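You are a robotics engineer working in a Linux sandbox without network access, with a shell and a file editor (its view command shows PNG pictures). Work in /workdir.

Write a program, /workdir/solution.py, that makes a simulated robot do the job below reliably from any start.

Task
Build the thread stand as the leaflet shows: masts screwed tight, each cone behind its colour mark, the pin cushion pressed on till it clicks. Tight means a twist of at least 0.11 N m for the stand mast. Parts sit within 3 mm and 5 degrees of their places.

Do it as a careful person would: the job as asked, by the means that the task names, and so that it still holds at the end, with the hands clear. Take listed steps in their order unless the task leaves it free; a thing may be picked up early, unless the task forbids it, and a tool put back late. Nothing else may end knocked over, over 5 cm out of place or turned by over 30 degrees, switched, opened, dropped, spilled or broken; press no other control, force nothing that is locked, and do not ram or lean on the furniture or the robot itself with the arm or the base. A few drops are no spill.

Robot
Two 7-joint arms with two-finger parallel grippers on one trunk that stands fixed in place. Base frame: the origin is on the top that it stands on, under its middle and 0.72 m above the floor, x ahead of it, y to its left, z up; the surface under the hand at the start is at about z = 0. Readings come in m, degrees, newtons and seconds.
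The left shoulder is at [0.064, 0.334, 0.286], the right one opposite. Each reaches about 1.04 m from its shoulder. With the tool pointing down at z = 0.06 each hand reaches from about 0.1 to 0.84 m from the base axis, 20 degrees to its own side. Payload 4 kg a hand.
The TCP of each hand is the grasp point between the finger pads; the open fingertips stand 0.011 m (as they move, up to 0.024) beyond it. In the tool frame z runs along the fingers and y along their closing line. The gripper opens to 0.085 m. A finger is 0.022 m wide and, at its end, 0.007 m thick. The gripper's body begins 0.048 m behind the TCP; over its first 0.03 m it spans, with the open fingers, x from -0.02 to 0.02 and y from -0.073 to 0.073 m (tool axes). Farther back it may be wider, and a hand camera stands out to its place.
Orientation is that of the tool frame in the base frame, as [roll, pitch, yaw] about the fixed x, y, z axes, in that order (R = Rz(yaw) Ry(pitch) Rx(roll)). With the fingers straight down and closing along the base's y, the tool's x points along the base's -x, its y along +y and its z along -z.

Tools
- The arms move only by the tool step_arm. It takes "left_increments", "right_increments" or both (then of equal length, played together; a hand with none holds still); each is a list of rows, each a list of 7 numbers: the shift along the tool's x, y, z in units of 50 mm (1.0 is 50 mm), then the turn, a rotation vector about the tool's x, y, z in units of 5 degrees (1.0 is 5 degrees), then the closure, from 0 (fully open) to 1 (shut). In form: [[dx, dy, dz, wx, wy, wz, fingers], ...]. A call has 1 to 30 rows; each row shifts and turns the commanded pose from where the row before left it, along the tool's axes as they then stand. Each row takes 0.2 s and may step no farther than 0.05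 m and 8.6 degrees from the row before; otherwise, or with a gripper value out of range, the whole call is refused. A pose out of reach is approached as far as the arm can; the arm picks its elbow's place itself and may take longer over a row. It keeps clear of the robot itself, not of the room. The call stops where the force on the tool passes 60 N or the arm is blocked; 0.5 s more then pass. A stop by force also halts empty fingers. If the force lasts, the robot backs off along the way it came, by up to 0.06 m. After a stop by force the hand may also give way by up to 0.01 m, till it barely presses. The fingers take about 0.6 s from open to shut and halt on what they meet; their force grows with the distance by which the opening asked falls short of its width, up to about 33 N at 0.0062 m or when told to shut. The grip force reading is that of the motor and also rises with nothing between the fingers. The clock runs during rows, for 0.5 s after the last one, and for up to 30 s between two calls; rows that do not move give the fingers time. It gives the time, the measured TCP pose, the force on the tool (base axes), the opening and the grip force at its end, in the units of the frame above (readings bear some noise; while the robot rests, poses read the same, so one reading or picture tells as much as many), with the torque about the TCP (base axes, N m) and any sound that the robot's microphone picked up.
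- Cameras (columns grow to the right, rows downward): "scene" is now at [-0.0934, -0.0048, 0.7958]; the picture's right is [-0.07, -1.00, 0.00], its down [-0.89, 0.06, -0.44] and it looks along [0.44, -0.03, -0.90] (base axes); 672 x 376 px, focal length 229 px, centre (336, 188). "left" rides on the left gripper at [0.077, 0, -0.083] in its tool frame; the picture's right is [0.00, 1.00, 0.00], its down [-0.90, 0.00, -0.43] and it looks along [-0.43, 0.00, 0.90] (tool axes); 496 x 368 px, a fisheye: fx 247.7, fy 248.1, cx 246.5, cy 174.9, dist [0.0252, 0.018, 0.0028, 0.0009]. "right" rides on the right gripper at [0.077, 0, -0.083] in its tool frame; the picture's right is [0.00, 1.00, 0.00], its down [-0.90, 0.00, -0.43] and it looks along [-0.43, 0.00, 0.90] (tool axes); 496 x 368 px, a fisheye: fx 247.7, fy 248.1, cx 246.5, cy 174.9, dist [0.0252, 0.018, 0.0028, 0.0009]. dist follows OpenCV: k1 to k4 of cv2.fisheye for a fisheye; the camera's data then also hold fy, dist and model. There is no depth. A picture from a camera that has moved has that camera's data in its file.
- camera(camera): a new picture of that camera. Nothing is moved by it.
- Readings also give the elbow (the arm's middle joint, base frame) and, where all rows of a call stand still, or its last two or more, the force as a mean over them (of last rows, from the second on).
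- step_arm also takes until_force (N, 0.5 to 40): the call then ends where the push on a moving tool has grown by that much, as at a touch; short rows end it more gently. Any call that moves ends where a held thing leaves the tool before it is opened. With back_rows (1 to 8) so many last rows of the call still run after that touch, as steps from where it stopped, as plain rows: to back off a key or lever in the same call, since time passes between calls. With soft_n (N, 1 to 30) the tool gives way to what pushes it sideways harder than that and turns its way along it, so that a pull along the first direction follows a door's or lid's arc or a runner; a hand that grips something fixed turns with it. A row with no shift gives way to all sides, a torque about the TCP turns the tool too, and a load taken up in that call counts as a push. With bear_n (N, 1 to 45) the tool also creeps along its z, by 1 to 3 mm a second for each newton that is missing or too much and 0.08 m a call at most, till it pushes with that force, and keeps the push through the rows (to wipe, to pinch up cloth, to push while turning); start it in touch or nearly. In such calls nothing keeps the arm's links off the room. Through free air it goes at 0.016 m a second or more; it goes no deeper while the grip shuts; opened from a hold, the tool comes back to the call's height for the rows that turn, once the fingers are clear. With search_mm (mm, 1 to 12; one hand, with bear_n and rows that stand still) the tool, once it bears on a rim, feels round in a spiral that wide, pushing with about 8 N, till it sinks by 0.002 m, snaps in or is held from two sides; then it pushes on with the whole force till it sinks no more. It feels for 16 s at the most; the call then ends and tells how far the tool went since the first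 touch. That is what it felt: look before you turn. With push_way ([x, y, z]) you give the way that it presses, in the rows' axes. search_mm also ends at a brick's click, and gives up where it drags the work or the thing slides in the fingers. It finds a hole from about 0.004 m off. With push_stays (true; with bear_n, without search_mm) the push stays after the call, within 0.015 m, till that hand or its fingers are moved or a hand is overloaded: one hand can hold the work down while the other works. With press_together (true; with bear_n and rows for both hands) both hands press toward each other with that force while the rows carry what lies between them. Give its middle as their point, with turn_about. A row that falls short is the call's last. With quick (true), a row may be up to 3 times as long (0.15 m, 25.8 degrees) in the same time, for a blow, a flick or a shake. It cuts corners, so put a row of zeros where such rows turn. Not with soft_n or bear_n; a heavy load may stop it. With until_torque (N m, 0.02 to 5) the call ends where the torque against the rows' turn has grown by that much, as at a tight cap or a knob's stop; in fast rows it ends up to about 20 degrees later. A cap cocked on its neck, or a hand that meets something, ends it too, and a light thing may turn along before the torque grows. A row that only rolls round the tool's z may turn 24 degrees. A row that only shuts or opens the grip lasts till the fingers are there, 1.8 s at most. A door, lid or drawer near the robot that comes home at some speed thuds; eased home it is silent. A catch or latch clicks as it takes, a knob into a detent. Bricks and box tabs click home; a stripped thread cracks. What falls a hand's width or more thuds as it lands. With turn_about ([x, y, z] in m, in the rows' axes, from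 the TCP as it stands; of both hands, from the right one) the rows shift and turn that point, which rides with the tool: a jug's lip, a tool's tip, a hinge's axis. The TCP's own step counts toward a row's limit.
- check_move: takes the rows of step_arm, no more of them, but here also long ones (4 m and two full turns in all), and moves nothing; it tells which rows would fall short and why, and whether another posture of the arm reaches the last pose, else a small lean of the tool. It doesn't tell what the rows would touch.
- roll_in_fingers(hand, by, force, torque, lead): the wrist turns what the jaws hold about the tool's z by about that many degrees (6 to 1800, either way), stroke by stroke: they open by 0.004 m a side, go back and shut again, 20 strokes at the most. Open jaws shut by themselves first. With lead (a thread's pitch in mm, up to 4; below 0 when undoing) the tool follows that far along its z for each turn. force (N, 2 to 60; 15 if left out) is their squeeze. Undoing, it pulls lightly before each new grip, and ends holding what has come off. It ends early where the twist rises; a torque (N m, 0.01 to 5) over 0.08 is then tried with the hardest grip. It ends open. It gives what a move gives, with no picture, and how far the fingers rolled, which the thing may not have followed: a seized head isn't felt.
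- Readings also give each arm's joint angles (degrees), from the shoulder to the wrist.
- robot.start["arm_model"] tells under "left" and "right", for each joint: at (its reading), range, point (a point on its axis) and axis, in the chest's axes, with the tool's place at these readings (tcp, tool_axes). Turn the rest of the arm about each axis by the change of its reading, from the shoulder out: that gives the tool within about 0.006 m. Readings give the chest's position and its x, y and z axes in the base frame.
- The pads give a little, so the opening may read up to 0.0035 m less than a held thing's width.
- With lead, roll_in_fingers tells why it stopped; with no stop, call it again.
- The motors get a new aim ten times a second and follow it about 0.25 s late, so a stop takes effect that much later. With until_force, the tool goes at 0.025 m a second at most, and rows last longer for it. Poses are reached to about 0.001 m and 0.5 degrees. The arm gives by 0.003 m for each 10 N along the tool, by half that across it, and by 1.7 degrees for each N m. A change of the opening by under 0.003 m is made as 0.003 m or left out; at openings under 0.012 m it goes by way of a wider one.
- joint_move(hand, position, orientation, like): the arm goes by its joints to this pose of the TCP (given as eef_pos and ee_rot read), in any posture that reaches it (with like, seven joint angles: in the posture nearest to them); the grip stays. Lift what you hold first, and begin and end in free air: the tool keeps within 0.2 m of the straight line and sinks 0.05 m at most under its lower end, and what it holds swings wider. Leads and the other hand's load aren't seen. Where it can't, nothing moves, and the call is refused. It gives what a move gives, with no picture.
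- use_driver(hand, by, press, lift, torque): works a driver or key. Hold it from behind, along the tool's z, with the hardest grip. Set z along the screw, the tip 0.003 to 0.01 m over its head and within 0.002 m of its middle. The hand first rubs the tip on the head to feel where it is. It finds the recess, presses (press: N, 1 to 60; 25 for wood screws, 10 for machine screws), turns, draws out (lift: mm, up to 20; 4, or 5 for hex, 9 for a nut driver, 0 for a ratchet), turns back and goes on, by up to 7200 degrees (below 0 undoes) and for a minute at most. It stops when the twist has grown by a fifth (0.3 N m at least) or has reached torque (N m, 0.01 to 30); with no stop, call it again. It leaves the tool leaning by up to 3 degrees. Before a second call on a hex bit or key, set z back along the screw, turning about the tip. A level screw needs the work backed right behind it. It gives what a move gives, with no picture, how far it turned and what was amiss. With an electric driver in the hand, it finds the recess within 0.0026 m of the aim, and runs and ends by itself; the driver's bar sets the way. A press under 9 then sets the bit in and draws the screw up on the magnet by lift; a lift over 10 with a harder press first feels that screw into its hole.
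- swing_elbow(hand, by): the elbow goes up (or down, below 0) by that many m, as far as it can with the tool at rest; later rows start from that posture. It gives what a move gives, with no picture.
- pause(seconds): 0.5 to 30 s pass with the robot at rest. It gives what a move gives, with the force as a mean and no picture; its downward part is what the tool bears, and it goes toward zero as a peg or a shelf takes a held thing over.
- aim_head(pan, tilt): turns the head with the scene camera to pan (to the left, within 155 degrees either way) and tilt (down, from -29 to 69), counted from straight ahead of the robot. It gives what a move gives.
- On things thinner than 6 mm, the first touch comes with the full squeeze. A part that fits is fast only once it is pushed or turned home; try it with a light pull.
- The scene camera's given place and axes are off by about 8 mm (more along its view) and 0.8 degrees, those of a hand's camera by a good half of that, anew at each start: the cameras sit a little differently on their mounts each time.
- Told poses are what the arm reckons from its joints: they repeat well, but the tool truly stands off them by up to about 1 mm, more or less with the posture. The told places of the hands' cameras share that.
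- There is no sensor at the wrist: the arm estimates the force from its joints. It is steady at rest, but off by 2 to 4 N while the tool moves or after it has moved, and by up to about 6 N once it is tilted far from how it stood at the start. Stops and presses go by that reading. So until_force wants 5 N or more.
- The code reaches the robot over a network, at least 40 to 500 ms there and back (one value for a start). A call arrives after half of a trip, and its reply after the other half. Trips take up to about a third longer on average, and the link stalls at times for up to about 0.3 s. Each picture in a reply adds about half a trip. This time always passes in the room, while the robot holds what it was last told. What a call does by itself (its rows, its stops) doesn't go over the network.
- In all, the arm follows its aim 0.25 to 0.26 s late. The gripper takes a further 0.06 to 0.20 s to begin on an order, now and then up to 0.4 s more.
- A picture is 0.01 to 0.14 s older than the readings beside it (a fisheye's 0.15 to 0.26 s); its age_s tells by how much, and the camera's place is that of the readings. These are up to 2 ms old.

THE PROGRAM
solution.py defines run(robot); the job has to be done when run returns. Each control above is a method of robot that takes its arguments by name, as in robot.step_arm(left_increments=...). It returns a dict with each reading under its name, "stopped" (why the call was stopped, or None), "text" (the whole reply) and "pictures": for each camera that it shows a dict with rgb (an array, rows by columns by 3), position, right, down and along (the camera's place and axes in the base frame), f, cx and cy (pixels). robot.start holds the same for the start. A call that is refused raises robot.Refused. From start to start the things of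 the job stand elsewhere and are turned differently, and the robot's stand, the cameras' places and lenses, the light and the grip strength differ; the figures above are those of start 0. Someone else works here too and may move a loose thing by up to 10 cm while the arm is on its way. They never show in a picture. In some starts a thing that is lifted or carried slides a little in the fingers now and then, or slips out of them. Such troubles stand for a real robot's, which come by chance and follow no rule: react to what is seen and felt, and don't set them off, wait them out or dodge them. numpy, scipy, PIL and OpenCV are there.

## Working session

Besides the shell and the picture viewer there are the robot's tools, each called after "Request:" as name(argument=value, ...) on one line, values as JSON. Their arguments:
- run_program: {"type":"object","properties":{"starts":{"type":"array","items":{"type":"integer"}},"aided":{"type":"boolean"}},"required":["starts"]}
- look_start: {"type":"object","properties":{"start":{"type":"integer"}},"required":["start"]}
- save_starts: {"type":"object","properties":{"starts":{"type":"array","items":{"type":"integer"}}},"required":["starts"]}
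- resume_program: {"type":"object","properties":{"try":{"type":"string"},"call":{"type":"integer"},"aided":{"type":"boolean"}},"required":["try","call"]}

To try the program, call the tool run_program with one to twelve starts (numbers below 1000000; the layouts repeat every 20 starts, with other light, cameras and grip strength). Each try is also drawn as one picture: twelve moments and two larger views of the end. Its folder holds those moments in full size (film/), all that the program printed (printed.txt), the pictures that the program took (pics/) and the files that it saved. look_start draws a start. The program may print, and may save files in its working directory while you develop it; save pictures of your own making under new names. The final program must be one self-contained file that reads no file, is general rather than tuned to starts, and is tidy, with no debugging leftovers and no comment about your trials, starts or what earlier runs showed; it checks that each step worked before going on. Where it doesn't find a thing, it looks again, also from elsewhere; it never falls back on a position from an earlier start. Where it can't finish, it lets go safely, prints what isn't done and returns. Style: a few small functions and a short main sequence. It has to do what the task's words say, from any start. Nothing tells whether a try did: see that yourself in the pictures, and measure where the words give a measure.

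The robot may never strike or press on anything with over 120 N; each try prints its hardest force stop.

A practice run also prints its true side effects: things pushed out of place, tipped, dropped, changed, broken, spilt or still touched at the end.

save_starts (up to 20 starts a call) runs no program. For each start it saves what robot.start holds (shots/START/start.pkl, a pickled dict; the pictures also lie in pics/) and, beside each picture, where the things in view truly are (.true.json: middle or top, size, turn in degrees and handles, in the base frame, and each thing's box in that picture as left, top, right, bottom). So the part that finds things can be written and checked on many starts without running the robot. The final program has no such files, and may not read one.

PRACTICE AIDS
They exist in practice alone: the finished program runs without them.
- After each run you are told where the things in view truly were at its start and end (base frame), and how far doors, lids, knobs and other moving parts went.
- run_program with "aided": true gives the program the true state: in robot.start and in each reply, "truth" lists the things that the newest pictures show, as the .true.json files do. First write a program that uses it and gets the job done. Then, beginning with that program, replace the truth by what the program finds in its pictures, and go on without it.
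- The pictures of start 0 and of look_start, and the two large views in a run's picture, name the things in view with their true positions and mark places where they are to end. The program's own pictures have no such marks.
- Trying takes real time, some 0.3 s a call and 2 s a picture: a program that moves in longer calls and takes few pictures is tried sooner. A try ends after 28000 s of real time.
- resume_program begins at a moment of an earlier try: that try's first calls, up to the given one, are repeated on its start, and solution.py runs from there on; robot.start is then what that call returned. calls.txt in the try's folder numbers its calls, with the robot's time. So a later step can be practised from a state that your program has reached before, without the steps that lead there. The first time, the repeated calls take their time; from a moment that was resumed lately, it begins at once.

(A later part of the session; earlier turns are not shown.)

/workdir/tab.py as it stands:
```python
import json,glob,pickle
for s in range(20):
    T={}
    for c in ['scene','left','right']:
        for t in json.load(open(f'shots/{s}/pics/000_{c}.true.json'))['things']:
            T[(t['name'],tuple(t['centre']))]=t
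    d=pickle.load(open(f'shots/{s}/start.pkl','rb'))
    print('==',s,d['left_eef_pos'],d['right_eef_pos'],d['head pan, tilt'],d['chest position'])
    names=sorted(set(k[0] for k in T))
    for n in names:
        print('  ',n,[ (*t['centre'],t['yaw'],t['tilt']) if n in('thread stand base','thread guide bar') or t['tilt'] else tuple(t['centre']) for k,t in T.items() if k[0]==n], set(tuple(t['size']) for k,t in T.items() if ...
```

```bash
cd /workdir; cat src/f_job.py
```

```text
# ---------------------------------------------------------------- the work

class Builder:
    """Does the steps of the job with both arms, one at a time."""

    def __init__(self, robot):
        self.robot, self.arms = robot, [Arm(robot, "left"), Arm(robot, "right")]
        self.table = Table(self.arms)

    def park(self, arm):
        """Takes a hand to its rest, and unwinds its arm there."""
        if not arm.parked:
            arm.travel(arm.rest, self.table.airspace())
            if arm.wound > 20:
                arm.jump(arm.rest)
            arm.parked = True

    def travel(self, arm, goal):
        """Takes a hand to a pose, once the other is out of its way."""
        self.park(self.arms[arm is self.arms[0]])
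        try:
            arm.travel(goal, self.table.airspace())
        except OutOfReach:
            self.park(arm)
            arm.travel(goal, self.table.airspace())

    # -------- looking

    def look(self, arm, spots):
        """Views from some places: x, y, z and the yaw toward the arm's own side."""
        views = []
        for x, y, z, yaw in spots:
            self.travel(arm, pose((x, y, z), yaw * arm.side * UP) @ DOWN)
            views.append(arm.view())
        return views

    def round_base(self, arm):
        x, y = max(self.table.base[0, 3], 0.26), self.table.base[1, 3]
        return self.look(arm, [(x, y + shift * arm.side, z, yaw) for shift, z, yaw in
                               ((-0.05, 0.21, 200), (0.04, 0.23, 135), (-0.05, 0.21, 70), (0.04, 0.23, 5))])

    def overview(self, arm, far):
        spots = ((0.33, 0.14, 0.28, 45), (0.42, 0.3, 0.26, 90), (0.26, 0.3, 0.26, 90), (0.28, 0.3, 0.28, 180),
                 (0.42, 0.38, 0.28, 180), (0.33, 0.46, 0.33, 135))
        if far:
            spots = ((0.22, 0.1, 0.3, 30), (0.3, 0.15, 0.33, 160), (0.45, 0.35, 0.33, 120), (0.3, 0.32, 0.33, 45),
                     (0.35, 0.55, 0.33, 180), (0.2, 0.6, 0.33, 135))
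        return self.look(arm, [(x, y * arm.side, z, yaw) for x, y, z, yaw in spots])

    def first_survey(self):
        """Calibrates the hands' cameras on the base, and finds the trays and the parts."""
        table, close, wide = self.table, [], []
        for arm in self.arms:
            arm.jump(arm.rest)
            arm.parked = True
        self.robot.aim_head(pan=0, tilt=64)
        scene = View(self.robot.camera(camera="scene")["pictures"]["scene"], np.zeros(6))
        middle = (abs(CELLS[..., 0] - 0.3) < 0.2) & (abs(CELLS[..., 1]) < 0.35)
        table.base = search(BASE, sum(BASE.rests, []), [scene], np.zeros(middle.shape), middle)[0][1]
        for arm in self.arms:
            close.append(self.round_base(arm))
            score, table.base = calibrate(close[-1], table.base)
            dbg('calibrated', arm.name, round(score, 2), arm.mount.round(4), table.base[:2, 3])
            if score < 0.4:
                raise Trouble("the base is not found")
            wide.append(self.overview(arm, False))
        table.furnish(scene, close, wide)
        table.update(wide)

    def survey(self, far):
        """Looks the table over for where the base and the parts now are."""
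        table = self.table
        close, wide = zip(*[(self.round_base(arm), self.overview(arm, far)) for arm in self.arms])
        views = sum(close, [])
        near = norm(CELLS - table.base[:3, 3]) < 0.15
        moved = find(BASE, views, np.zeros(near.shape), near)[1]
        moved = moved @ yawed(180 * (moved[:3, 0] @ table.base[:3, 0] < 0))
        table.base = max((refine(BASE, T, views) for T in (table.base, moved)), key=lambda T: agreement(BASE, T, views)[0])
        table.base = level(table.base)
        dbg('base', table.base[:2, 3], agreement(BASE, table.base, views).round(2))
        table.update([*wide, *close])

    def sight_base(self, view):
        """The base's pose in a close view."""
        view = self.table.unhidden(view)
        base = fit(BASE, self.table.base, [view], (0.005, 0.005, 0.0015, 0.2, 0.2, 2), reaches=(10, 8, 6, 4, 3, 2, 2, 1.5, 1, 1))
        score = agreement(BASE, base, [view], by_paint=False)[0]
        dbg('   base', round(score, 2), ((base - self.table.base)[:3, 3] / MM).round(1))
        if score < 0.3:
            raise Trouble("the base is not where it was")
        self.table.base = level(base)
        return base

    def sight_loose(self, arm, part):
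        """Takes a close look at a loose part and corrects its pose."""
        views = self.table.facing([arm.view()], part, part.T)
        moves = grid(*[np.arange(-12, 12.1) * MM] * 2, [0])
        scores = agreement(part.looks, part.T, views, moves, False) * (1 - 10 * norm(moves))
        T = refine(part.looks, pose(moves[scores.argmax()]) @ part.T, views)
        score = agreement(part.looks, T, views, by_paint=False)[0]
        dbg('   sharpen', part.name, round(score, 2), ((T - part.T)[:3, 3] / MM).round(1), tilt_of(T[:3, 2]).round(1))
        note('sharpen', part, arm, T)
        if score < 0.25:
            part.T = None
            raise Trouble(f"the {part.name} is not where it was")
        part.T = part.spun(T, part.T)

    def sight_held(self, arm, part):
        """Looks at the held part and at the base; gives the part's seat, and the tool's pose that puts it there."""
        if arm.opening < part.width - 5 * MM:
            raise Trouble(f"the {part.name} has slipped out of the fingers")
        view, start = arm.view(), arm.tool @ arm.hold
        reaches = (8, 6, 4, 3, 2, 2, 1.5, 1, 1)
        T = fit(part.shape, start, [view], (0.0015, 0.0015, 0.004, 0.5, 2, 0.3), start, reaches=reaches)
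        if abs((inverse(start) @ T)[2, 3]) < 2 * MM:
            T = fit(part.shape, start, [view], (0.0015, 0.0015, 0.0003, 0.5, 1, 0.3), start, reaches=reaches)
        base = self.sight_base(view.behind([apply(T, piece) for piece in part.shape.pieces]))
        seat = part.spun(pose(apply(base, part.seat[:3, 3])) @ yawed(turn_of(self.table.base)[2]), T)
        change = inverse(start) @ T
        dbg('   align', part.name, 'score', agreement(part.shape, T, [view], by_paint=False).round(2),
            'hold change', (change[:3, 3] / MM).round(1), turn_of(change).round(1), 'off', ((T - seat)[:3, 3] / MM).round(1), 'base z', round(base[2, 3] / MM, 1))
        note('align', part, arm, T, base)
        return seat @ inverse(T) @ arm.tool

    def sight_seated(self, arm, part):
        """Checks in a close view that a part sits in its place."""
        view = arm.view()
        seat = self.sight_base(view) @ part.seat
        views = self.table.facing([view], part, seat)
        T = fit(part.looks, seat, views, (0.002, 0.002, 0.003, 2, 2, 1))
        score = agreement(part.looks, T, views, by_paint=False)[0]
        dbg('   check', part.name, round(score, 2), ((T - seat)[:3, 3] / MM).round(1), turn_of(T @ inverse(seat)).round(1))
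        note('check', part, arm, T, self.table.base)
        if score < 0.2 or norm((T - seat)[:3, 3]) > 5 * MM:
            part.placed = False
            raise Trouble(f"the {part.name} does not sit in its place")

    # -------- handling

    def hover(self, arm, part, T, grasp):
        """Takes the open hand to just over a grasp on a part at this pose."""
        arm.grip(part.gape)
        rise = apply(T, part.shape.points)[:, 2].max() + 0.02 - apply(T @ grasp, hand(part.gape))[:, 2].min()
        self.travel(arm, lifted(T @ grasp, rise))
        return rise

    def straddle(self, arm, part, goal, rise):
        arm.move(lifted(goal, rise - 0.012))
        if arm.feel(goal, 5 * MM, 10):
            raise Trouble(f"the fingers met something at the {part.name}")

    def pick(self, arm, part, grasp):
        if arm.wound > 60:
            self.park(arm)
        rise = self.hover(arm, part, part.T, grasp)
        self.sight_loose(arm, part)
        self.straddle(arm, part, part.T @ grasp, rise)
        arm.grip(0)
        if abs(arm.opening - part.width) > 5 * MM:
            raise Trouble(f"the fingers missed the {part.name}")
        arm.held, arm.hold = part, inverse(arm.tool) @ part.T
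        arm.hold[1, 3] -= apply(arm.hold, grasp[2, 3] * UP)[1]
        part.T, part.racked = None, False
        arm.move(lifted(arm.aim, 0.03), 0.008)

    def release(self, arm):
        """Opens the hand, and takes it up clear of what it held."""
        part, arm.held = arm.held, None
        arm.grip(part.gape)
        self.withdraw(arm, part)

    def withdraw(self, arm, part):
        top = apply(self.table.where(part), part.shape.points)[:, 2].max()
        arm.move(lifted(arm.aim, top + 0.02 - apply(arm.aim, hand(arm.opening))[:, 2].min()))

    def over(self, arm, T, height):
        """Carries the held part to a height over a pose; gives the tool's pose with the part there."""
        cost, T = Judge(self.table, arm.held).best(arm, T, inverse(arm.hold))
        if cost == np.inf:
            raise Trouble(f"the hand has no room to put the {arm.held.name} there")
        self.travel(arm, lifted(T @ inverse(arm.hold), height))
        return T @ inverse(arm.hold)

    def put_down(self, arm, T):
        arm.feel(lifted(self.over(arm, T, 0.025), -3 * MM), 3 * MM, 6)
        arm.held.T = arm.tool @ arm.hold
        self.release(arm)

    def insert(self, arm, part):
        """Sets the held part on its seat, by sight and, where that falls short, by feel."""
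        hover, slack = part.depth + 6 * MM, 0.45 * min(part.depth, 0.014)
        self.over(arm, self.table.base @ part.seat, hover + 0.025)
        goal = self.sight_held(arm, part)
        for attempt in range(3):
            arm.move(lifted(goal, hover))
            goal = self.sight_held(arm, part)
            arm.move(lifted(goal, hover - 2 * MM))
            arm.feel(lifted(goal, -5 * MM), 2 * MM, 6)
            dbg('   insert', part.name, 'short', round((arm.tool - goal)[2, 3] / MM, 1), ((arm.tool - goal)[:2, 3] / MM).round(1), arm.force)
            if (arm.tool - goal)[2, 3] > slack and attempt:
                arm.grope(3 * MM * attempt)
                arm.feel(lifted(arm.aim, -(arm.tool - goal)[2, 3] - 5 * MM), 2 * MM, 6)
                dbg('   groped', part.name, 'short', round((arm.tool - goal)[2, 3] / MM, 1), ((arm.tool - goal)[:2, 3] / MM).round(1), arm.force)
            arm.view(); note('inserted', part, arm, arm.tool @ arm.hold)
            if (arm.tool - goal)[2, 3] < slack:
                part.placed = True
                self.release(arm)
                return self.sight_seated(arm, part)
            arm.move(lifted(arm.aim, (goal - arm.aim)[2, 3] + hover), 0.008)
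        raise Trouble(f"the {part.name} does not go on its seat")

    def screw(self, part):
        """Turns a mast down its stud, stroke by stroke, till the twist shows that it is tight."""
        judge, options = Judge(self.table, part), []
        for arm in self.arms:
            costs = [judge.cost(arm, self.table.where(part) @ yawed(spin) @ part.grasp(0)) for spin in part.spins]
            for first, count in itertools.product(range(36), (12, 9, 6)):
                options.append((max(costs[first - k] for k in range(count + 1)) + 18 / count + arm.parked,
                                arm, yawed(10 * first) @ part.grasp(0), 10 * count))
        cost, arm, grasp, stroke = min(options, key=lambda option: option[0])
        dbg('   screw', arm.name, stroke, cost)
        if cost == np.inf:
            raise Trouble("no hand has room to turn the mast")
        rise = self.hover(arm, part, self.table.where(part), grasp)
        self.sight_seated(arm, part)
        start, firm = self.table.where(part) @ grasp, 0
        self.straddle(arm, part, start, rise)
        for turned in range(stroke, 2 * THREAD, stroke):
            arm.closure = 1.0
            arm.glide([start] * 5 + line(start, start @ yawed(stroke), 0.01))
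            twist = arm.twist
            arm.grip(part.width + 8 * MM)
            firm = firm + 1 if twist - arm.twist > TIGHT else 0
            dbg('   stroke', turned, round(twist - arm.twist, 3))
            if firm >= 2 and turned > THREAD:
                break
            arm.move(start)
        else:
            raise Trouble("the mast does not get tight")
        part.seat[2, 3] = BASE.height
        arm.grip(part.gape)
        self.withdraw(arm, part)
        self.sight_seated(arm, part)

    def press(self, part):
        """Presses the pin cushion with the shut fingers till it clicks."""
        judge, top = Judge(self.table, part), pose((part.shape.height + fingertip(0)) * UP) @ DOWN
        options = [(arm, *judge.best(arm, self.table.where(part), top)) for arm in self.arms]
        arm, cost, T = min(options, key=lambda option: option[1] + 2 * option[0].parked)
        if cost == np.inf:
            raise Trouble("no hand has room to press the pin cushion")
        arm.grip(0)
        self.travel(arm, lifted(T @ top, 0.02))
        for _ in range(8):
            if "snap" in arm.heard or norm(arm.force) > 48:
                break
            arm.feel(lifted(arm.aim, -0.025), 2 * MM, 10)
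            dbg('   press', arm.tool[2, 3], arm.force, arm.heard)
        arm.move(lifted(arm.aim, 0.05))
        arm.grip(part.gape)
        self.sight_seated(arm, part)
        if not any("snap" in arm.heard for arm in self.arms):
            raise Trouble("the pin cushion does not click")

    def fetch(self, part):
        """Takes a part in a grasp with which it can go on its seat; if need be, it is first put down another way."""
        for _ in range(3):
            if part.T is None:
                raise Trouble(f"the {part.name} is not found")
            judge = Judge(self.table, part)
            direct = judge.plan(self.arms, [self.table.base @ part.seat])
            plan = direct or judge.plan(self.arms, [pose(spot) for spot in self.table.spots()])
            if plan is None:
                break
            arm, part.T, grasp, goal = plan
            self.pick(arm, part, grasp)
            if direct:
                return arm
            self.put_down(arm, goal)
        raise Trouble(f"no hand can take the {part.name} to its seat")

    def install(self, part):
        dbg('== ', part.name)
        for arm in self.arms:
            arm.heard = ""
        if not part.placed:
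            self.insert(self.fetch(part), part)
        if part.shape is MAST:
            self.screw(part)
        if part.shape is CUSHION:
            self.press(part)
        part.done = True

    def let_go(self):
        """Gets both hands free and clear: what they hold is put down."""
        for arm in self.arms:
            if arm.held and arm.opening < arm.held.width - 5 * MM:
                arm.held = None
            if arm.held:
                judge = Judge(self.table, arm.held)
                self.put_down(arm, min((pose(spot) for spot in self.table.spots()),
                                       key=lambda T: judge.best(arm, T, inverse(arm.hold))[0]))
            elif not arm.parked:
                arm.grip(min(arm.opening + 0.015, STROKE))
                arm.move(lifted(arm.aim, max(0.2 - arm.aim[2, 3], 0)))
            self.park(arm)
            arm.grip(STROKE)


THREAD, TIGHT = 1440, 0.13


def run(robot):
    builder = Builder(robot)
    table = builder.table
    for attempt in range(14):
        try:
            builder.let_go() if table.parts else None
            builder.survey(far=attempt % 2 == 0) if table.parts else builder.first_survey()
            if all(part.done for part in table.parts):
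                break
            for part in table.parts:
                if not part.done:
                    builder.install(part)
        except (Trouble, robot.Refused) as trouble:
            print("Trouble:", trouble)
    builder.let_go()
    missing = [part.name for part in table.parts if not part.done]
    print("Not done: " + ", ".join(missing) if missing else "The thread stand is built.")
```

```bash
cd /workdir; cat dev/v.py dev/rs.py dev/nv.py dev/t11.py dev/sum.py; ls runs shots; python3 tab.py | head -80
```

```text
import sys, glob, time
sys.path.insert(0, '/workdir/dev')
from data import *
exec(''.join(open(f).read() for f in sorted(glob.glob('/workdir/src/[a-e]_*.py'))))
def dbg(*a): print(*a)
np.set_printoptions(precision=2, suppress=True, linewidth=220)
def toolpose(r, h): 
    T = np.eye(4); T[:3, :3] = Rotation.from_euler('xyz', r[h + '_ee_rot'], degrees=True).as_matrix(); T[:3, 3] = r[h + '_eef_pos']; return T
def overlay(view, items, scale=3, centre=None, size=120):
    im = cv2.resize(np.ascontiguousarray(view.picture['rgb'][:, :, ::-1]), None, fx=scale, fy=scale, interpolation=cv2.INTER_CUBIC)
    m = cv2.resize(view.open, None, fx=scale, fy=scale) < 0.5; im[m, 0] = np.minimum(im[m, 0].astype(int) + 60, 255)
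    for shape, T in items:
        _, uv, _, n, spots, _ = sight(view, shape, T)
        for u, d in zip((uv + 0.5) * scale - 0.5, n):
            t = np.array([d[1], -d[0]]) * 1.5
            cv2.line(im, tuple(np.int32((u - t) * 16)), tuple(np.int32((u + t) * 16)), (255, 0, 255), 1, cv2.LINE_AA, 4)
    if centre is not None:
        u = (view.project(centre) + 0.5) * scale; im = cv2.getRectSubPix(im, (size * scale, size * scale), tuple(map(float, np.round(u))))
    return im[::-1, ::-1].copy() if 'dist' in view.picture else im
def tile(ims, cols, out='/tmp/s.png'):
    H = max(a.shape[0] for a in ims); W = max(a.shape[1] for a in ims); S = np.zeros((-(-len(ims) // cols) * H, cols * W, 3), np.uint8)
    for i, a in enumerate(ims): S[i // cols * H:i // cols * H + a.shape[0], i % cols * W:i % cols * W + a.shape[1]] = a
    cv2.imwrite(out, S)
def views_of(L):
    mounts = {n: np.zeros(6) for n in ('left', 'right', 'scene')}; V = []; last = L[0][2]
    for i, (name, k, r) in enumerate(L):
        if isinstance(r, str): continue
        if 'left_eef_pos' in r: last = r
        if name == 'camera':
            h = k['camera']
            v = View(r['pictures'][h], mounts[h]).behind([apply(toolpose(last, h), b) for b in fingers(last[h + '_opening'])] if h != 'scene' else ())
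            v.name, v.i, v.truth = h, i, r.get('truth', [])
            if h != 'scene': v.tool, v.opening = toolpose(last, h), last[h + '_opening']
            V.append(v)
    return V
def truepose(t, shape): return pose((*t['centre'][:2], t['foot_top_z'][0]), t['yaw'] * UP)
"""rebuild the first survey from a log"""
from nv import *
import re
class Rb:
    def __init__(s,L): s.start=L[0][2]
def first(d):
    L,N=load('/workdir/runs/'+d); txt=open('/workdir/runs/'+d+'/dev.txt').read()
    M={h:np.array([float(x) for x in re.search(r'calibrated %s \S+ \[([^\]]*)\]'%h,txt).group(1).split()]) for h in('left','right')}
    V={'left':[],'right':[],'scene':[]}
    for i,(n,k,r) in enumerate(L):
        if n=='camera':
            h=k['camera']
            if h=='scene':
                p=dict(r['pictures'][h]); p['rgb']=cv2.imdecode(p['rgb'],1); V[h].append(View(p,np.zeros(6)))
            elif len(V[h])<10: V[h].append(view_at(L,dict(i=i,mount=M[h])))
        if len(V['right'])==10: break
    arms=[Arm(Rb(L),h) for h in('left','right')]; t=Table(arms)
    b=[x for x in L[0][2]['truth'] if x['name']=='thread stand base'][0] if 'truth' in L[0][2] else None
    t.base=[n['base'] for n in N if n['base'] is not None][0]; t.base=level(t.base)
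    return L,N,V,t,arms,M
"""nv.py RUN what name [size scale cols max] : overlays of notes"""
import sys; from v import *
def shape_of(n):
    return {'mast':MAST,'spindle':SPINDLE,'cone holder':HOLDER,'thimble':THIMBLE,'pin cushion':CUSHION,'guide bar':BAR}.get(n) or CONES[n.split()[0]]
def load(d):
    L=log(d) if False else pickle.load(open(d+'/log.pkl','rb')); N=pickle.load(open(d+'/notes.pkl','rb'))
    return L,N
def view_at(L,n):
    i=n['i']
    while L[i][0]!='camera': i-=1
    h=L[i][1]['camera']; p=dict(L[i][2]['pictures'][h]); p['rgb']=cv2.imdecode(p['rgb'],1)
    j=i
    while isinstance(L[j][2],str) or 'left_eef_pos' not in L[j][2]: j-=1
    v=View(p,n['mount'].copy()); v.tool=toolpose(L[j][2],h); v.opening=L[j][2][h+'_opening']
    w=v.behind([apply(v.tool,b) for b in fingers(v.opening)]); w.truth=L[i][2].get('truth',[]); w.i=i
    return w
if __name__=='__main__':
    a=sys.argv; size,scale,cols,mx=[int(x) for x in (a[4:]+['100','3','4','8'][len(a[4:]):])]
    ims=[]
    for d in a[1].split(','):
        L,N=load('/workdir/runs/'+d)
        for n in N:
            if n['what'] in a[2].split(',') and any(x in n['name'] for x in a[3].split(',')):
                v=view_at(L,n); s=shape_of(n['name']); c=apply(n['T'],s.height/2*UP)
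                im=overlay(v,[(s,n['T'])],scale,c,size); cv2.putText(im,'%d %s'%(v.i,n['what']),(3,12),0,0.4,(0,255,255)); ims.append(im)
    tile(ims[:mx],cols)
from rs import *
L,N,V,t,arms,M=first('013_start10'); close=[V[h][:4] for h in('left','right')]; wide=[V[h][4:] for h in('left','right')]
t.furnish(V['scene'][0],close,wide)
for p in sorted(t.parts,key=lambda p:-p.shape.radius):
    if p.T is None and p.shape is not THIMBLE: t.seek(p,wide)
pickle.dump([p.T for p in t.parts],open('/tmp/pt.pkl','wb'))
fl=t.floor(); zone=cv2.dilate(t.heights(),disc(0.005))==0; c=np.array([0.373,-0.4,0.009])
votes=shown(wide[1],'gold',CELLS+(fl+0.009)[...,None]*UP); print('votes at truth',votes[cells_of(c)],'max',(votes*zone).max(), zone[cells_of(c)], fl[cells_of(c)],t.clutter[cells_of(c)])
for yaw in(-100,80):
    T=pose(c)@yawed(yaw)@pose(turn=(0,90,0))@pose(-0.0115*UP); T=refine(THIMBLE,T,wide[1]); print(yaw,apply(T,0.0115*UP)*1e3,T[:3,2],agreement(THIMBLE,T,wide[1]),agreement(THIMBLE,T,wide[1],by_paint=False),agreement(THIMBLE,T,t.facing(wide[1],t.parts[10],T),by_paint=False))
for v in wide[1][1:]:
    _,_,_,_,sp,_=sight(v,THIMBLE,T); print(np.median(sample(v.colour,v.project(sp)[None])[0],0),sample(v.colour,v.project(sp)[None])[0].std(0))
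cv2.imwrite('/tmp/s.png',np.uint8(np.dstack([t.clutter.clip(0,.3)*800,t.heights().clip(0,.15)*1600,fl*9000]))[::-1,::-1].repeat(2,0).repeat(2,1))
"""one line per part"""
import sys,re
for d in sys.argv[1:]:
    print('#####',d); line=''
    for l in open('/workdir/runs/'+d+'/dev.txt'):
        l=l.rstrip(); w=l.split()
        if l.startswith('   #') or not w or w[0] in('option','align','base','still'): continue
        l=re.sub(r'\s+',' ',l).replace('[ ','[').replace(' ]',']').replace('. ',' ').replace('.]',']')
        if w[0]=='==': print(line); line=l[3:]+':'; name=l[3:].strip()
        elif w[0]=='stroke': line+=' %d'%round(100*float(w[2]))
        elif w[0]=='sharpen': line+=' S'+l.split(name)[1].split(']')[0]+']'
        elif w[0] in('insert','groped'): line+=' '+w[0][0].upper()+re.search(r'short (\S+)',l).group(1)
        elif w[0]=='check': line+=' C'+l.split(name)[1].split(']')[0]+']'
        elif w[0]=='screw': line+=' screw %s %s %.1f'%(w[1],w[2],float(w[3]))
        elif w[0]=='press': line+=' P%.1f/%s'%(float(w[1])*1e3,l.split(']')[0].split()[-1])+('!' if 'snap' in l else '')
        elif w[0]=='found' and line=='' : print(' '.join(l.split('[')[0].split()[1:]),end='; ')
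        else: line+='\n  '+l if line else ''; print(l[:60]) if not line else None
    print(line)
runs:
002_start1
003_start11
004_start11
005_start11
006_start11
007_start11
008_start11
009_start0
009_start4
010_start21
010_start22
010_start23
010_start25
010_start26
010_start27
010_start29
010_start30
010_start32
010_start33
010_start35
010_start36
011_start11
011_start4
012_start11
012_start4
013_start0
013_start10
013_start17
013_start4
014_start10

shots:
0
1
10
11
12
13
14
15
16
17
18
19
2
3
4
5
6
7
8
9
== 0 [0.3762, -0.0088, 0.2534] [0.4759, -0.3985, 0.3305] [-4.1, 63.8] [-0.0003, -0.0, 0.2856]
   cone holder [(0.198, 0.189, 0.024), (0.292, 0.144, 0.024), (0.363, 0.172, 0.024), (0.466, 0.186, 0.024)] {(0.046, 0.046, 0.032)}
   spindle [(0.22, 0.245, 0.038), (0.29, 0.245, 0.038), (0.36, 0.245, 0.038), (0.43, 0.245, 0.038)] {(0.008, 0.008, 0.06)}
   stand mast [(0.435, -0.345, 0.077)] {(0.025, 0.025, 0.138)}
   thimble [(0.225, -0.487, 0.02)] {(0.018, 0.018, 0.023)}
   thread guide bar [(0.325, 0.087, 0.019, 0.0, 0)] {(0.27, 0.022, 0.006)}
   thread stand base [(0.275, -0.197, 0.018, -177.0, 0)] {(0.29, 0.16, 0.036)}
   twist cone [(0.355, -0.49, 0.041), (0.425, -0.41, 0.041), (0.435, -0.49, 0.041), (0.355, -0.415, 0.041)] {(0.044, 0.044, 0.066)}
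== 1 [0.4495, 0.0944, 0.2999] [0.4515, -0.302, 0.2479] [-10.7, 68.8] [0.0, 0.0001, 0.2857]
   cone holder [(0.189, 0.211, 0.024), (0.287, 0.222, 0.024), (0.385, 0.246, 0.024), (0.489, 0.233, 0.021, 82.0, 14)] {(0.046, 0.046, 0.032)}
   spindle [(0.22, 0.295, 0.038), (0.29, 0.295, 0.038), (0.36, 0.295, 0.038), (0.43, 0.295, 0.038)] {(0.008, 0.008, 0.06)}
   stand mast [(0.422, -0.289, 0.077)] {(0.025, 0.025, 0.138)}
   thimble [(0.174, -0.417, 0.02)] {(0.018, 0.018, 0.023)}
   thread guide bar [(0.325, 0.137, 0.019, 0.0, 0)] {(0.27, 0.022, 0.006)}
   thread stand base [(0.245, -0.085, 0.018, 23.0, 0)] {(0.29, 0.16, 0.036)}
   twist cone [(0.336, -0.43, 0.041), (0.419, -0.359, 0.041), (0.416, -0.434, 0.041), (0.352, -0.362, 0.041)] {(0.044, 0.044, 0.066)}
== 2 [0.4039, 0.2207, 0.3263] [0.4421, -0.1266, 0.3365] [11.2, 61.0] [-0.0002, -0.0001, 0.2858]
   cone holder [(0.104, 0.43, 0.016), (0.318, 0.317, 0.024), (0.411, 0.308, 0.024), (0.483, 0.33, 0.024)] {(0.046, 0.046, 0.032)}
   spindle [(0.252, 0.39, 0.038), (0.322, 0.39, 0.038), (0.392, 0.389, 0.038), (0.462, 0.388, 0.038)] {(0.008, 0.008, 0.06)}
   stand mast [(0.483, -0.194, 0.077)] {(0.025, 0.025, 0.138)}
   thimble [(0.32, -0.153, 0.02)] {(0.018, 0.018, 0.023)}
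   thread guide bar [(0.355, 0.231, 0.019, -1.0, 0)] {(0.27, 0.022, 0.006)}
   thread stand base [(0.335, 0.062, 0.018, -15.0, 0)] {(0.29, 0.16, 0.036)}
   twist cone [(0.393, -0.333, 0.041), (0.478, -0.263, 0.041), (0.473, -0.338, 0.041), (0.398, -0.258, 0.041)] {(0.044, 0.044, 0.066)}
== 3 [0.439, 0.1352, 0.3449] [0.4836, -0.2487, 0.2539] [-14.5, 58.7] [0.0001, -0.0001, 0.2859]
   cone holder [(0.212, 0.222, 0.024), (0.287, 0.222, 0.024), (0.433, 0.191, 0.024), (0.485, 0.331, 0.021, -26.0, 14)] {(0.046, 0.046, 0.032)}
   spindle [(0.22, 0.295, 0.038), (0.29, 0.295, 0.038), (0.36, 0.295, 0.038), (0.43, 0.295, 0.038)] {(0.008, 0.008, 0.06)}
   stand mast [(0.428, -0.283, 0.077)] {(0.025, 0.025, 0.138)}
   thimble [(0.261, -0.417, 0.02)] {(0.018, 0.018, 0.023)}
   thread guide bar [(0.325, 0.137, 0.019, 0.0, 0)] {(0.27, 0.022, 0.006)}
   thread stand base [(0.258, -0.092, 0.018, -162.0, 0)] {(0.29, 0.16, 0.036)}
   twist cone [(0.348, -0.428, 0.041), (0.428, -0.353, 0.041), (0.428, -0.428, 0.041), (0.348, -0.353, 0.041)] {(0.044, 0.044, 0.066)}
== 4 [0.4394, 0.1353, 0.2958] [0.481, -0.253, 0.3124] [9.9, 67.8] [0.0002, -0.0001, 0.2858]
   cone holder [(0.19, 0.281, 0.024), (0.438, 0.351, 0.021, 86.0, 14), (0.283, 0.277, 0.024), (0.41, 0.255, 0.024)] {(0.046, 0.046, 0.032)}
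   spindle [(0.17, 0.345, 0.038), (0.24, 0.345, 0.038), (0.31, 0.345, 0.038), (0.38, 0.345, 0.038)] {(0.008, 0.008, 0.06)}
   stand mast [(0.385, -0.245, 0.077)] {(0.025, 0.025, 0.138)}
   thimble [(0.17, -0.363, 0.02)] {(0.018, 0.018, 0.023)}
   thread guide bar [(0.275, 0.187, 0.019, 0.0, 0)] {(0.27, 0.022, 0.006)}
   thread stand base [(0.188, -0.035, 0.018, -83.0, 0)] {(0.29, 0.16, 0.036)}
   twist cone [(0.305, -0.39, 0.041), (0.385, -0.315, 0.041), (0.385, -0.39, 0.041), (0.305, -0.315, 0.041)] {(0.044, 0.044, 0.066)}
== 5 [0.4502, 0.0964, 0.319] [0.4941, -0.2261, 0.2727] [9.3, 67.7] [0.0002, 0.0, 0.286]
   cone holder [(0.213, 0.297, 0.021, -56.0, 15), (0.273, 0.216, 0.024), (0.413, 0.222, 0.024), (0.532, 0.326, 0.022, 54.0, 18)] {(0.046, 0.046, 0.032)}
   spindle [(0.27, 0.295, 0.038), (0.34, 0.295, 0.038), (0.41, 0.295, 0.038), (0.48, 0.295, 0.038)] {(0.008, 0.008, 0.06)}
   stand mast [(0.485, -0.295, 0.077)] {(0.025, 0.025, 0.138)}
   thimble [(0.334, -0.261, 0.02)] {(0.018, 0.018, 0.023)}
   thread guide bar [(0.375, 0.137, 0.019, 0.0, 0)] {(0.27, 0.022, 0.006)}
   thread stand base [(0.354, -0.061, 0.018, -173.0, 0)] {(0.29, 0.16, 0.036)}
   twist cone [(0.405, -0.44, 0.041), (0.485, -0.365, 0.041), (0.485, -0.44, 0.041), (0.42, -0.371, 0.041)] {(0.044, 0.044, 0.066)}
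== 6 [0.4899, 0.2349, 0.2574] [0.4856, -0.2444, 0.3104] [-0.9, 62.6] [0.0001, -0.0002, 0.2857]
   cone holder [(0.169, 0.251, 0.023, -56.0, 20), (0.287, 0.272, 0.024), (0.163, 0.34, 0.021, 62.0, 15), (0.397, 0.275, 0.024)] {(0.046, 0.046, 0.032)}
   spindle [(0.22, 0.345, 0.038), (0.29, 0.345, 0.038), (0.36, 0.345, 0.038), (0.43, 0.345, 0.038)] {(0.008, 0.008, 0.06)}
   stand mast [(0.435, -0.245, 0.077)] {(0.025, 0.025, 0.138)}
   thimble [(0.201, -0.25, 0.02)] {(0.018, 0.018, 0.023)}
   thread guide bar [(0.325, 0.187, 0.019, 0.0, 0)] {(0.27, 0.022, 0.006)}
   thread stand base [(0.305, -0.054, 0.018, -19.0, 0)] {(0.29, 0.16, 0.036)}
   twist cone [(0.355, -0.39, 0.041), (0.427, -0.329, 0.041), (0.435, -0.39, 0.041), (0.355, -0.315, 0.041)] {(0.044, 0.044, 0.066)}
== 7 [0.4389, 0.1366, 0.3482] [0.4286, -0.1666, 0.3103] [18.3, 67.2] [0.0001, -0.0001, 0.2857]
   cone holder [(0.167, 0.257, 0.022, 125.0, 18), (0.265, 0.243, 0.024), (0.388, 0.268, 0.024), (0.47, 0.256, 0.024)] {(0.046, 0.046, 0.032)}
   spindle [(0.22, 0.345, 0.038), (0.29, 0.345, 0.038), (0.36, 0.345, 0.038), (0.43, 0.345, 0.038)] {(0.008, 0.008, 0.06)}
   stand mast [(0.435, -0.245, 0.077)] {(0.025, 0.025, 0.138)}
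   thimble [(0.268, -0.395, 0.02)] {(0.018, 0.018, 0.023)}
   thread guide bar [(0.325, 0.187, 0.019, 0.0, 0)] {(0.27, 0.022, 0.006)}
   thread stand base [(0.235, -0.031, 0.018, -113.0, 0)] {(0.29, 0.16, 0.036)}
   twist cone [(0.355, -0.39, 0.041), (0.434, -0.298, 0.041), (0.435, -0.39, 0.041), (0.363, -0.306, 0.041)] {(0.044, 0.044, 0.066)}
== 8 [0.4971, 0.2194, 0.2524] [0.4252, -0.175, 0.304] [-4.2, 61.0] [0.0, -0.0001, 0.2857]
   cone holder [(0.212, 0.272, 0.024), (0.295, 0.254, 0.024), (0.385, 0.303, 0.024), (0.482, 0.244, 0.023, 69.0, 21)] {(0.046, 0.046, 0.032)}
   spindle [(0.22, 0.345, 0.038), (0.29, 0.345, 0.038), (0.36, 0.345, 0.038), (0.43, 0.345, 0.038)] {(0.008, 0.008, 0.06)}
   stand mast [(0.435, -0.245, 0.077)] {(0.025, 0.025, 0.138)}
   thimble [(0.204, -0.235, 0.02)] {(0.018, 0.018, 0.023)}
   thread guide bar [(0.325, 0.187, 0.019, 0.0, 0)] {(0.27, 0.022, 0.006)}
   thread stand base [(0.285, -0.025, 0.018, -82.0, 0)] {(0.29, 0.16, 0.036)}
   twist cone [(0.355, -0.39, 0.041), (0.435, -0.315, 0.041), (0.435, -0.39, 0.041), (0.355, -0.315, 0.041)] {(0.044, 0.044, 0.066)}
== 9 [0.4323, 0.1556, 0.2736] [0.4349, -0.1501, 0.2726] [3.5, 60.0] [-0.0002, 0.0, 0.2857]
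   cone holder [(0.229, 0.241, 0.024), (0.337, 0.272, 0.024), (0.409, 0.284, 0.024), (0.531, 0.266, 0.023, 159.0, 22)] {(0.046, 0.046, 0.032)}
   spindle [(0.27, 0.345, 0.038), (0.34, 0.345, 0.038), (0.41, 0.345, 0.038), (0.48, 0.345, 0.038)] {(0.008, 0.008, 0.06)}
   stand mast [(0.485, -0.245, 0.077)] {(0.025, 0.025, 0.138)}
   thimble [(0.239, -0.374, 0.02)] {(0.018, 0.018, 0.023)}
   thread guide bar [(0.375, 0.187, 0.019, 0.0, 0)] {(0.27, 0.022, 0.006)}
   thread stand base [(0.332, 0.012, 0.018, -172.0, 0)] {(0.29, 0.16, 0.036)}
   twist cone [(0.405, -0.39, 0.041), (0.485, -0.315, 0.041), (0.485, -0.39, 0.041), (0.405, -0.315, 0.041)] {(0.044, 0.044, 0.066)}
```

View /workdir/start0/pics/000_scene.png

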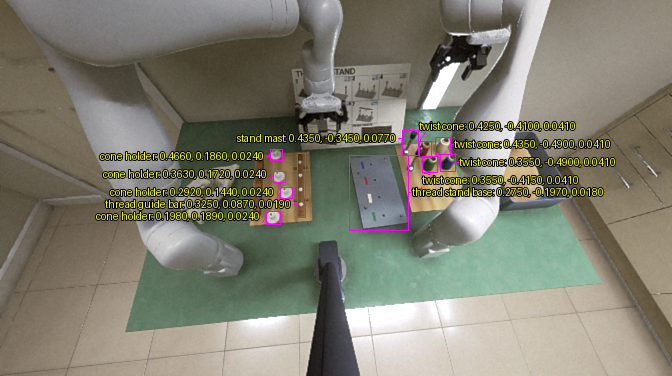

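```bash
cd /workdir; ls -la runs/014_start10 runs/013_start10 | head -60; tail -5 runs/014_start10/printed.txt; tail -3 runs/014_start10/calls.txt; python3 tab.py | tail -80 | grep -E "==|thimble|holder|base"
```

```text
runs/013_start10:
total 103572
drwxr-xr-x  4 agent agent      4096 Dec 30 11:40 .
drwxr-xr-x 32 agent agent      4096 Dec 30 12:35 ..
-rw-r--r--  1 agent agent     22135 Jan  1  1970 calls.txt
-rw-r--r--  1 agent agent    170941 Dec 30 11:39 dev.txt
drwxr-xr-x  2 agent agent      4096 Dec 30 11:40 film
-rw-r--r--  1 agent agent   1532786 Jan  1  1970 film.png
-rw-r--r--  1 agent agent 104167820 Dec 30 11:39 log.pkl
-rw-r--r--  1 agent agent     39656 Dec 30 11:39 notes.pkl
drwxr-xr-x  2 agent agent     28672 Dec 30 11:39 pics
-rw-r--r--  1 agent agent       858 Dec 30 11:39 printed.txt
-rw-r--r--  1 agent agent     58978 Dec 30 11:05 solution.py

runs/014_start10:
total 1436
drwxr-xr-x  3 agent agent    4096 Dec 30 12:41 .
drwxr-xr-x 32 agent agent    4096 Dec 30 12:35 ..
-rw-r--r--  1 agent agent    3305 Jan  1  1970 calls.txt
drwxr-xr-x  2 agent agent    4096 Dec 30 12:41 film
-rw-r--r--  1 agent agent 1444453 Jan  1  1970 film.png
-rw-r--r--  1 agent agent    1093 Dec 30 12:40 printed.txt
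-rw-r--r--  1 agent agent     785 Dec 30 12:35 solution.py
18 0.25 turned 6 -0.1 -0.11 -0.02 stopped in row 3 (
19 0.25 turned 11 -0.01 -0.09 0.02 stopped in row 3 (
20 0.3 turned 5 -0.01 -0.14 0.08 stopped in row 3 (
21 0.3 turned 41 -0.03 -0.17 0.0 stopped in row 9 (
22 0.4 turned 119 0.03 0.17 0.01 
165 405.9 s step_arm
166 413.7 s step_arm
167 414.8 s step_arm
== 10 [0.4509, 0.3039, 0.319] [0.3713, -0.0615, 0.3096] [2.7, 65.0] [0.0, -0.0, 0.2859]
   cone holder [(0.162, 0.407, 0.021, -35.0, 14), (0.252, 0.3, 0.024), (0.357, 0.296, 0.024), (0.458, 0.351, 0.024)] {(0.046, 0.046, 0.032)}
   thimble [(0.373, -0.4, 0.009, -10.0, 90)] {(0.018, 0.018, 0.023)}
   thread stand base [(0.282, 0.029, 0.018, -11.0, 0)] {(0.29, 0.16, 0.036)}
== 11 [0.4171, 0.1928, 0.271] [0.4361, -0.1458, 0.2595] [-8.2, 61.8] [0.0, -0.0, 0.2858]
   cone holder [(0.177, 0.26, 0.024), (0.286, 0.247, 0.024), (0.377, 0.261, 0.024), (0.484, 0.376, 0.022, 15.0, 17)] {(0.046, 0.046, 0.032)}
   thimble [(0.224, -0.224, 0.02)] {(0.018, 0.018, 0.023)}
   thread stand base [(0.335, -0.017, 0.018, -86.0, 0)] {(0.29, 0.16, 0.036)}
== 12 [0.5676, 0.3986, 0.2499] [0.4341, -0.1518, 0.3099] [5.7, 60.9] [-0.0, -0.0, 0.2859]
   cone holder [(0.215, 0.397, 0.022, -87.0, 16), (0.257, 0.294, 0.024), (0.413, 0.322, 0.024), (0.488, 0.322, 0.024)] {(0.046, 0.046, 0.032)}
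   thimble [(0.348, -0.216, 0.02)] {(0.018, 0.018, 0.023)}
   thread stand base [(0.325, 0.02, 0.018, -120.0, 0)] {(0.29, 0.16, 0.036)}
== 13 [0.4376, 0.1425, 0.3286] [0.5123, -0.1823, 0.2467] [-0.7, 63.1] [0.0002, -0.0, 0.2858]
   cone holder [(0.164, 0.363, 0.023, 1.0, 20), (0.196, 0.251, 0.024), (0.363, 0.261, 0.024), (0.477, 0.256, 0.021, -118.0, 16)] {(0.046, 0.046, 0.032)}
   thimble [(0.208, -0.335, 0.02)] {(0.018, 0.018, 0.023)}
   thread stand base [(0.258, -0.031, 0.018, -138.0, 0)] {(0.29, 0.16, 0.036)}
== 14 [0.4801, 0.2546, 0.248] [0.4281, -0.1693, 0.3035] [7.5, 61.5] [-0.0001, -0.0001, 0.2858]
   cone holder [(0.255, 0.33, 0.024), (0.33, 0.326, 0.024), (0.406, 0.322, 0.024), (0.468, 0.293, 0.024)] {(0.046, 0.046, 0.032)}
   thimble [(0.327, -0.359, 0.02)] {(0.018, 0.018, 0.023)}
   thread stand base [(0.34, -0.013, 0.018, 166.0, 0)] {(0.29, 0.16, 0.036)}
== 15 [0.4827, 0.2495, 0.3197] [0.4974, -0.2195, 0.3077] [1.3, 60.5] [0.0001, 0.0001, 0.2857]
   cone holder [(0.184, 0.296, 0.024), (0.31, 0.27, 0.024), (0.382, 0.28, 0.024), (0.481, 0.272, 0.023, 1.0, 20)] {(0.046, 0.046, 0.032)}
   thimble [(0.275, -0.346, 0.02)] {(0.018, 0.018, 0.023)}
   thread stand base [(0.357, -0.026, 0.018, -79.0, 0)] {(0.29, 0.16, 0.036)}
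== 16 [0.4935, 0.3451, 0.3025] [0.4507, -0.091, 0.2637] [2.4, 61.2] [0.0001, -0.0, 0.2858]
   cone holder [(0.161, 0.322, 0.024), (0.237, 0.322, 0.024), (0.311, 0.302, 0.024), (0.415, 0.296, 0.024)] {(0.046, 0.046, 0.032)}
   thimble [(0.158, -0.357, 0.02)] {(0.018, 0.018, 0.023)}
   thread stand base [(0.19, 0.029, 0.018, -87.0, 0)] {(0.29, 0.16, 0.036)}
== 17 [0.3988, 0.2294, 0.3108] [0.5346, -0.0967, 0.2448] [5.6, 64.1] [0.0, 0.0, 0.2859]
   cone holder [(0.164, 0.301, 0.022, -47.0, 15), (0.283, 0.296, 0.024), (0.363, 0.322, 0.024), (0.456, 0.335, 0.024)] {(0.046, 0.046, 0.032)}
   thimble [(0.293, -0.355, 0.02)] {(0.018, 0.018, 0.023)}
   thread stand base [(0.253, 0.02, 0.018, 37.0, 0)] {(0.29, 0.16, 0.036)}
== 18 [0.5379, 0.0735, 0.3159] [0.4461, -0.3109, 0.2903] [-24.2, 65.8] [0.0, -0.0, 0.2859]
   cone holder [(0.261, 0.193, 0.024), (0.472, 0.242, 0.024), (0.184, 0.201, 0.024), (0.373, 0.143, 0.024)] {(0.046, 0.046, 0.032)}
   thimble [(0.283, -0.44, 0.02)] {(0.018, 0.018, 0.023)}
   thread stand base [(0.289, -0.111, 0.018, -26.0, 0)] {(0.29, 0.16, 0.036)}
== 19 [0.4092, 0.2092, 0.3402] [0.493, -0.2273, 0.2844] [-11.0, 64.4] [-0.0001, -0.0001, 0.2858]
   cone holder [(0.191, 0.274, 0.024), (0.267, 0.273, 0.024), (0.356, 0.291, 0.024), (0.466, 0.291, 0.022, 49.0, 15)] {(0.046, 0.046, 0.032)}
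   thimble [(0.25, -0.328, 0.02)] {(0.018, 0.018, 0.023)}
   thread stand base [(0.359, -0.039, 0.018, 94.0, 0)] {(0.29, 0.16, 0.036)}
```

```bash
cd /workdir; grep -n -B8 -A3 "left the tool" runs/013_*/dev.txt | cut -c1-330 | head -60; cat runs/013_start10/printed.txt; cat runs/013_start4/printed.txt
```

```text
runs/013_start10/dev.txt-728-   #496 step_arm left t=1269.0 [0.3164, 0.0235, 0.0951] [-179.9, 0.8, -30.9] F[-0.2, -0.1, 0.0] T[0.02, -0.03, -0.02] o=0.0387 g=0.1 j=[29, 34, -29, 111, 23, 42, -41] {'left_increments': 1}   (0.9s)
runs/013_start10/dev.txt-729-   #497 step_arm left t=1273.4 [0.1649, 0.4097, 0.0865] [173.4, 26.7, 20.5] F[-0.9, -0.5, 2.5] T[0.38, -0.12, 0.29] o=0.0387 g=0.0 j=[-50, 28, -18, 137, 10, 44, 1] {'left_increments': 19}   (2.8s)
runs/013_start10/dev.txt-730-   #498 camera left  (0.7s)
runs/013_start10/dev.txt-731-   sharpen cone holder 0.64 [ 0.9 -0.   0.4] [  0.2 -14.3   0. ]
runs/013_start10/dev.txt-732-   #499 step_arm left t=1274.9 [0.1662, 0.4098, 0.0746] [173.3, 26.8, 20.5] F[-0.2, 1.0, 2.0] T[0.26, -0.2, 0.35] o=0.0387 g=0.1 j=[-50, 30, -18, 137, 11, 42, 0] {'left_increments': 3}   (0.8s)
runs/013_start10/dev.txt-733-   #500 step_arm left t=1276.9 [0.1661, 0.4106, 0.0425] [173.8, 26.7, 20.7] F[-0.8, 0.3, 1.7] T[0.04, -0.17, 0.26] o=0.0387 g=0.0 j=[-48, 37, -16, 138, 15, 35, -4] {'left_increments': 7, 'until_force': 10}   (1.3s)
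runs/013_start10/dev.txt-734-   #501 step_arm left t=1278.2 [0.1662, 0.4106, 0.0426] [173.8, 26.6, 20.7] F[-0.9, 0.3, 2.1] T[0.02, -0.21, 0.27] o=0.0205 g=26.6 j=[-48, 37, -16, 138, 15, 35, -4] {'left_increments': 1}   (1.1s)
runs/013_start10/dev.txt-735-   #502 step_arm left t=1280.0 [0.1667, 0.4106, 0.0727] [173.8, 26.6, 20.7] F[-0.2, 1.8, 0.6] T[-0.09, -0.02, 0.2] o=0.0205 g=27.0 j=[-50, 31, -18, 137, 12, 42, -2] {'left_increments': 6}   (1.8s)
runs/013_start10/dev.txt:736:   #503 step_arm left t=1282.6 [0.2554, 0.2843, 0.196] [177.7, 13.4, -14.7] F[0.6, 1.4, 1.2] T[-0.18, 0.1, 0.24] o=0.0 g=21.7 j=[-27, 8, -42, 125, 3, 62, -2] {'left_increments': 30} stopped in row 11 (left hand): the held thing left the tool; the commanded pose is now the measured one ['heard: thud']
runs/013_start10/dev.txt:737:Trouble: the left arm was stopped: stopped in row 11 (left hand): the held thing left the tool; the commanded pose is now the measured one
runs/013_start10/dev.txt-738-   #504 step_arm left t=1283.6 [0.255, 0.2844, 0.196] [177.7, 13.3, -14.7] F[0.2, 1.0, 1.1] T[-0.07, 0.03, 0.07] o=0.0147 g=0.0 j=[-27, 8, -42, 125, 3, 62, -2] {'left_increments': 1}   (0.6s)
runs/013_start10/dev.txt-739-   #505 step_arm left t=1284.8 [0.2553, 0.2846, 0.2007] [177.8, 13.3, -14.7] F[0.0, 0.8, 0.5] T[0.06, 0.03, 0.07] o=0.0147 g=0.0 j=[-28, 7, -42, 125, 3, 63, -2] {'left_increments': 3}   (0.7s)
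runs/013_start10/dev.txt-740-   #506 step_arm left t=1288.3 [0.3299, 0.4599, 0.3296] [179.9, 0.1, -45.2] F[-1.3, 0.2, 1.6] T[-0.11, -0.22, -0.02] o=0.0147 g=0.0 j=[-41, 0, -15, 103, 0, 78, 71] {'left_increments': 14}   (2.0s)
Trouble: the mast does not get tight
Trouble: the cone holder is not where it was
Trouble: the left arm was stopped: stopped in row 11 (left hand): the held thing left the tool; the commanded pose is now the measured one
Trouble: no hand can take the thimble to its seat
Trouble: no hand can take the thimble to its seat
Trouble: no hand can take the thimble to its seat
Trouble: no hand can take the thimble to its seat
Trouble: no hand can take the thimble to its seat
Trouble: no hand can take the thimble to its seat
Trouble: no hand can take the thimble to its seat
Trouble: no hand can take the thimble to its seat
Trouble: no hand can take the thimble to its seat
Trouble: no hand can take the thimble to its seat
Trouble: no hand can take the thimble to its seat
Not done: thimble, pin cushion, blue cone, red cone, cream cone, green cone, guide bar
Trouble: the pin cushion does not click
Trouble: the pin cushion does not click
Trouble: the pin cushion does not click
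Trouble: the pin cushion does not click
Trouble: the pin cushion does not click
Trouble: the pin cushion does not click
Trouble: the pin cushion does not click
Trouble: the pin cushion does not click
Trouble: the pin cushion does not click
Trouble: the pin cushion does not click
Trouble: the blue cone is not where it was
The thread stand is built.
```

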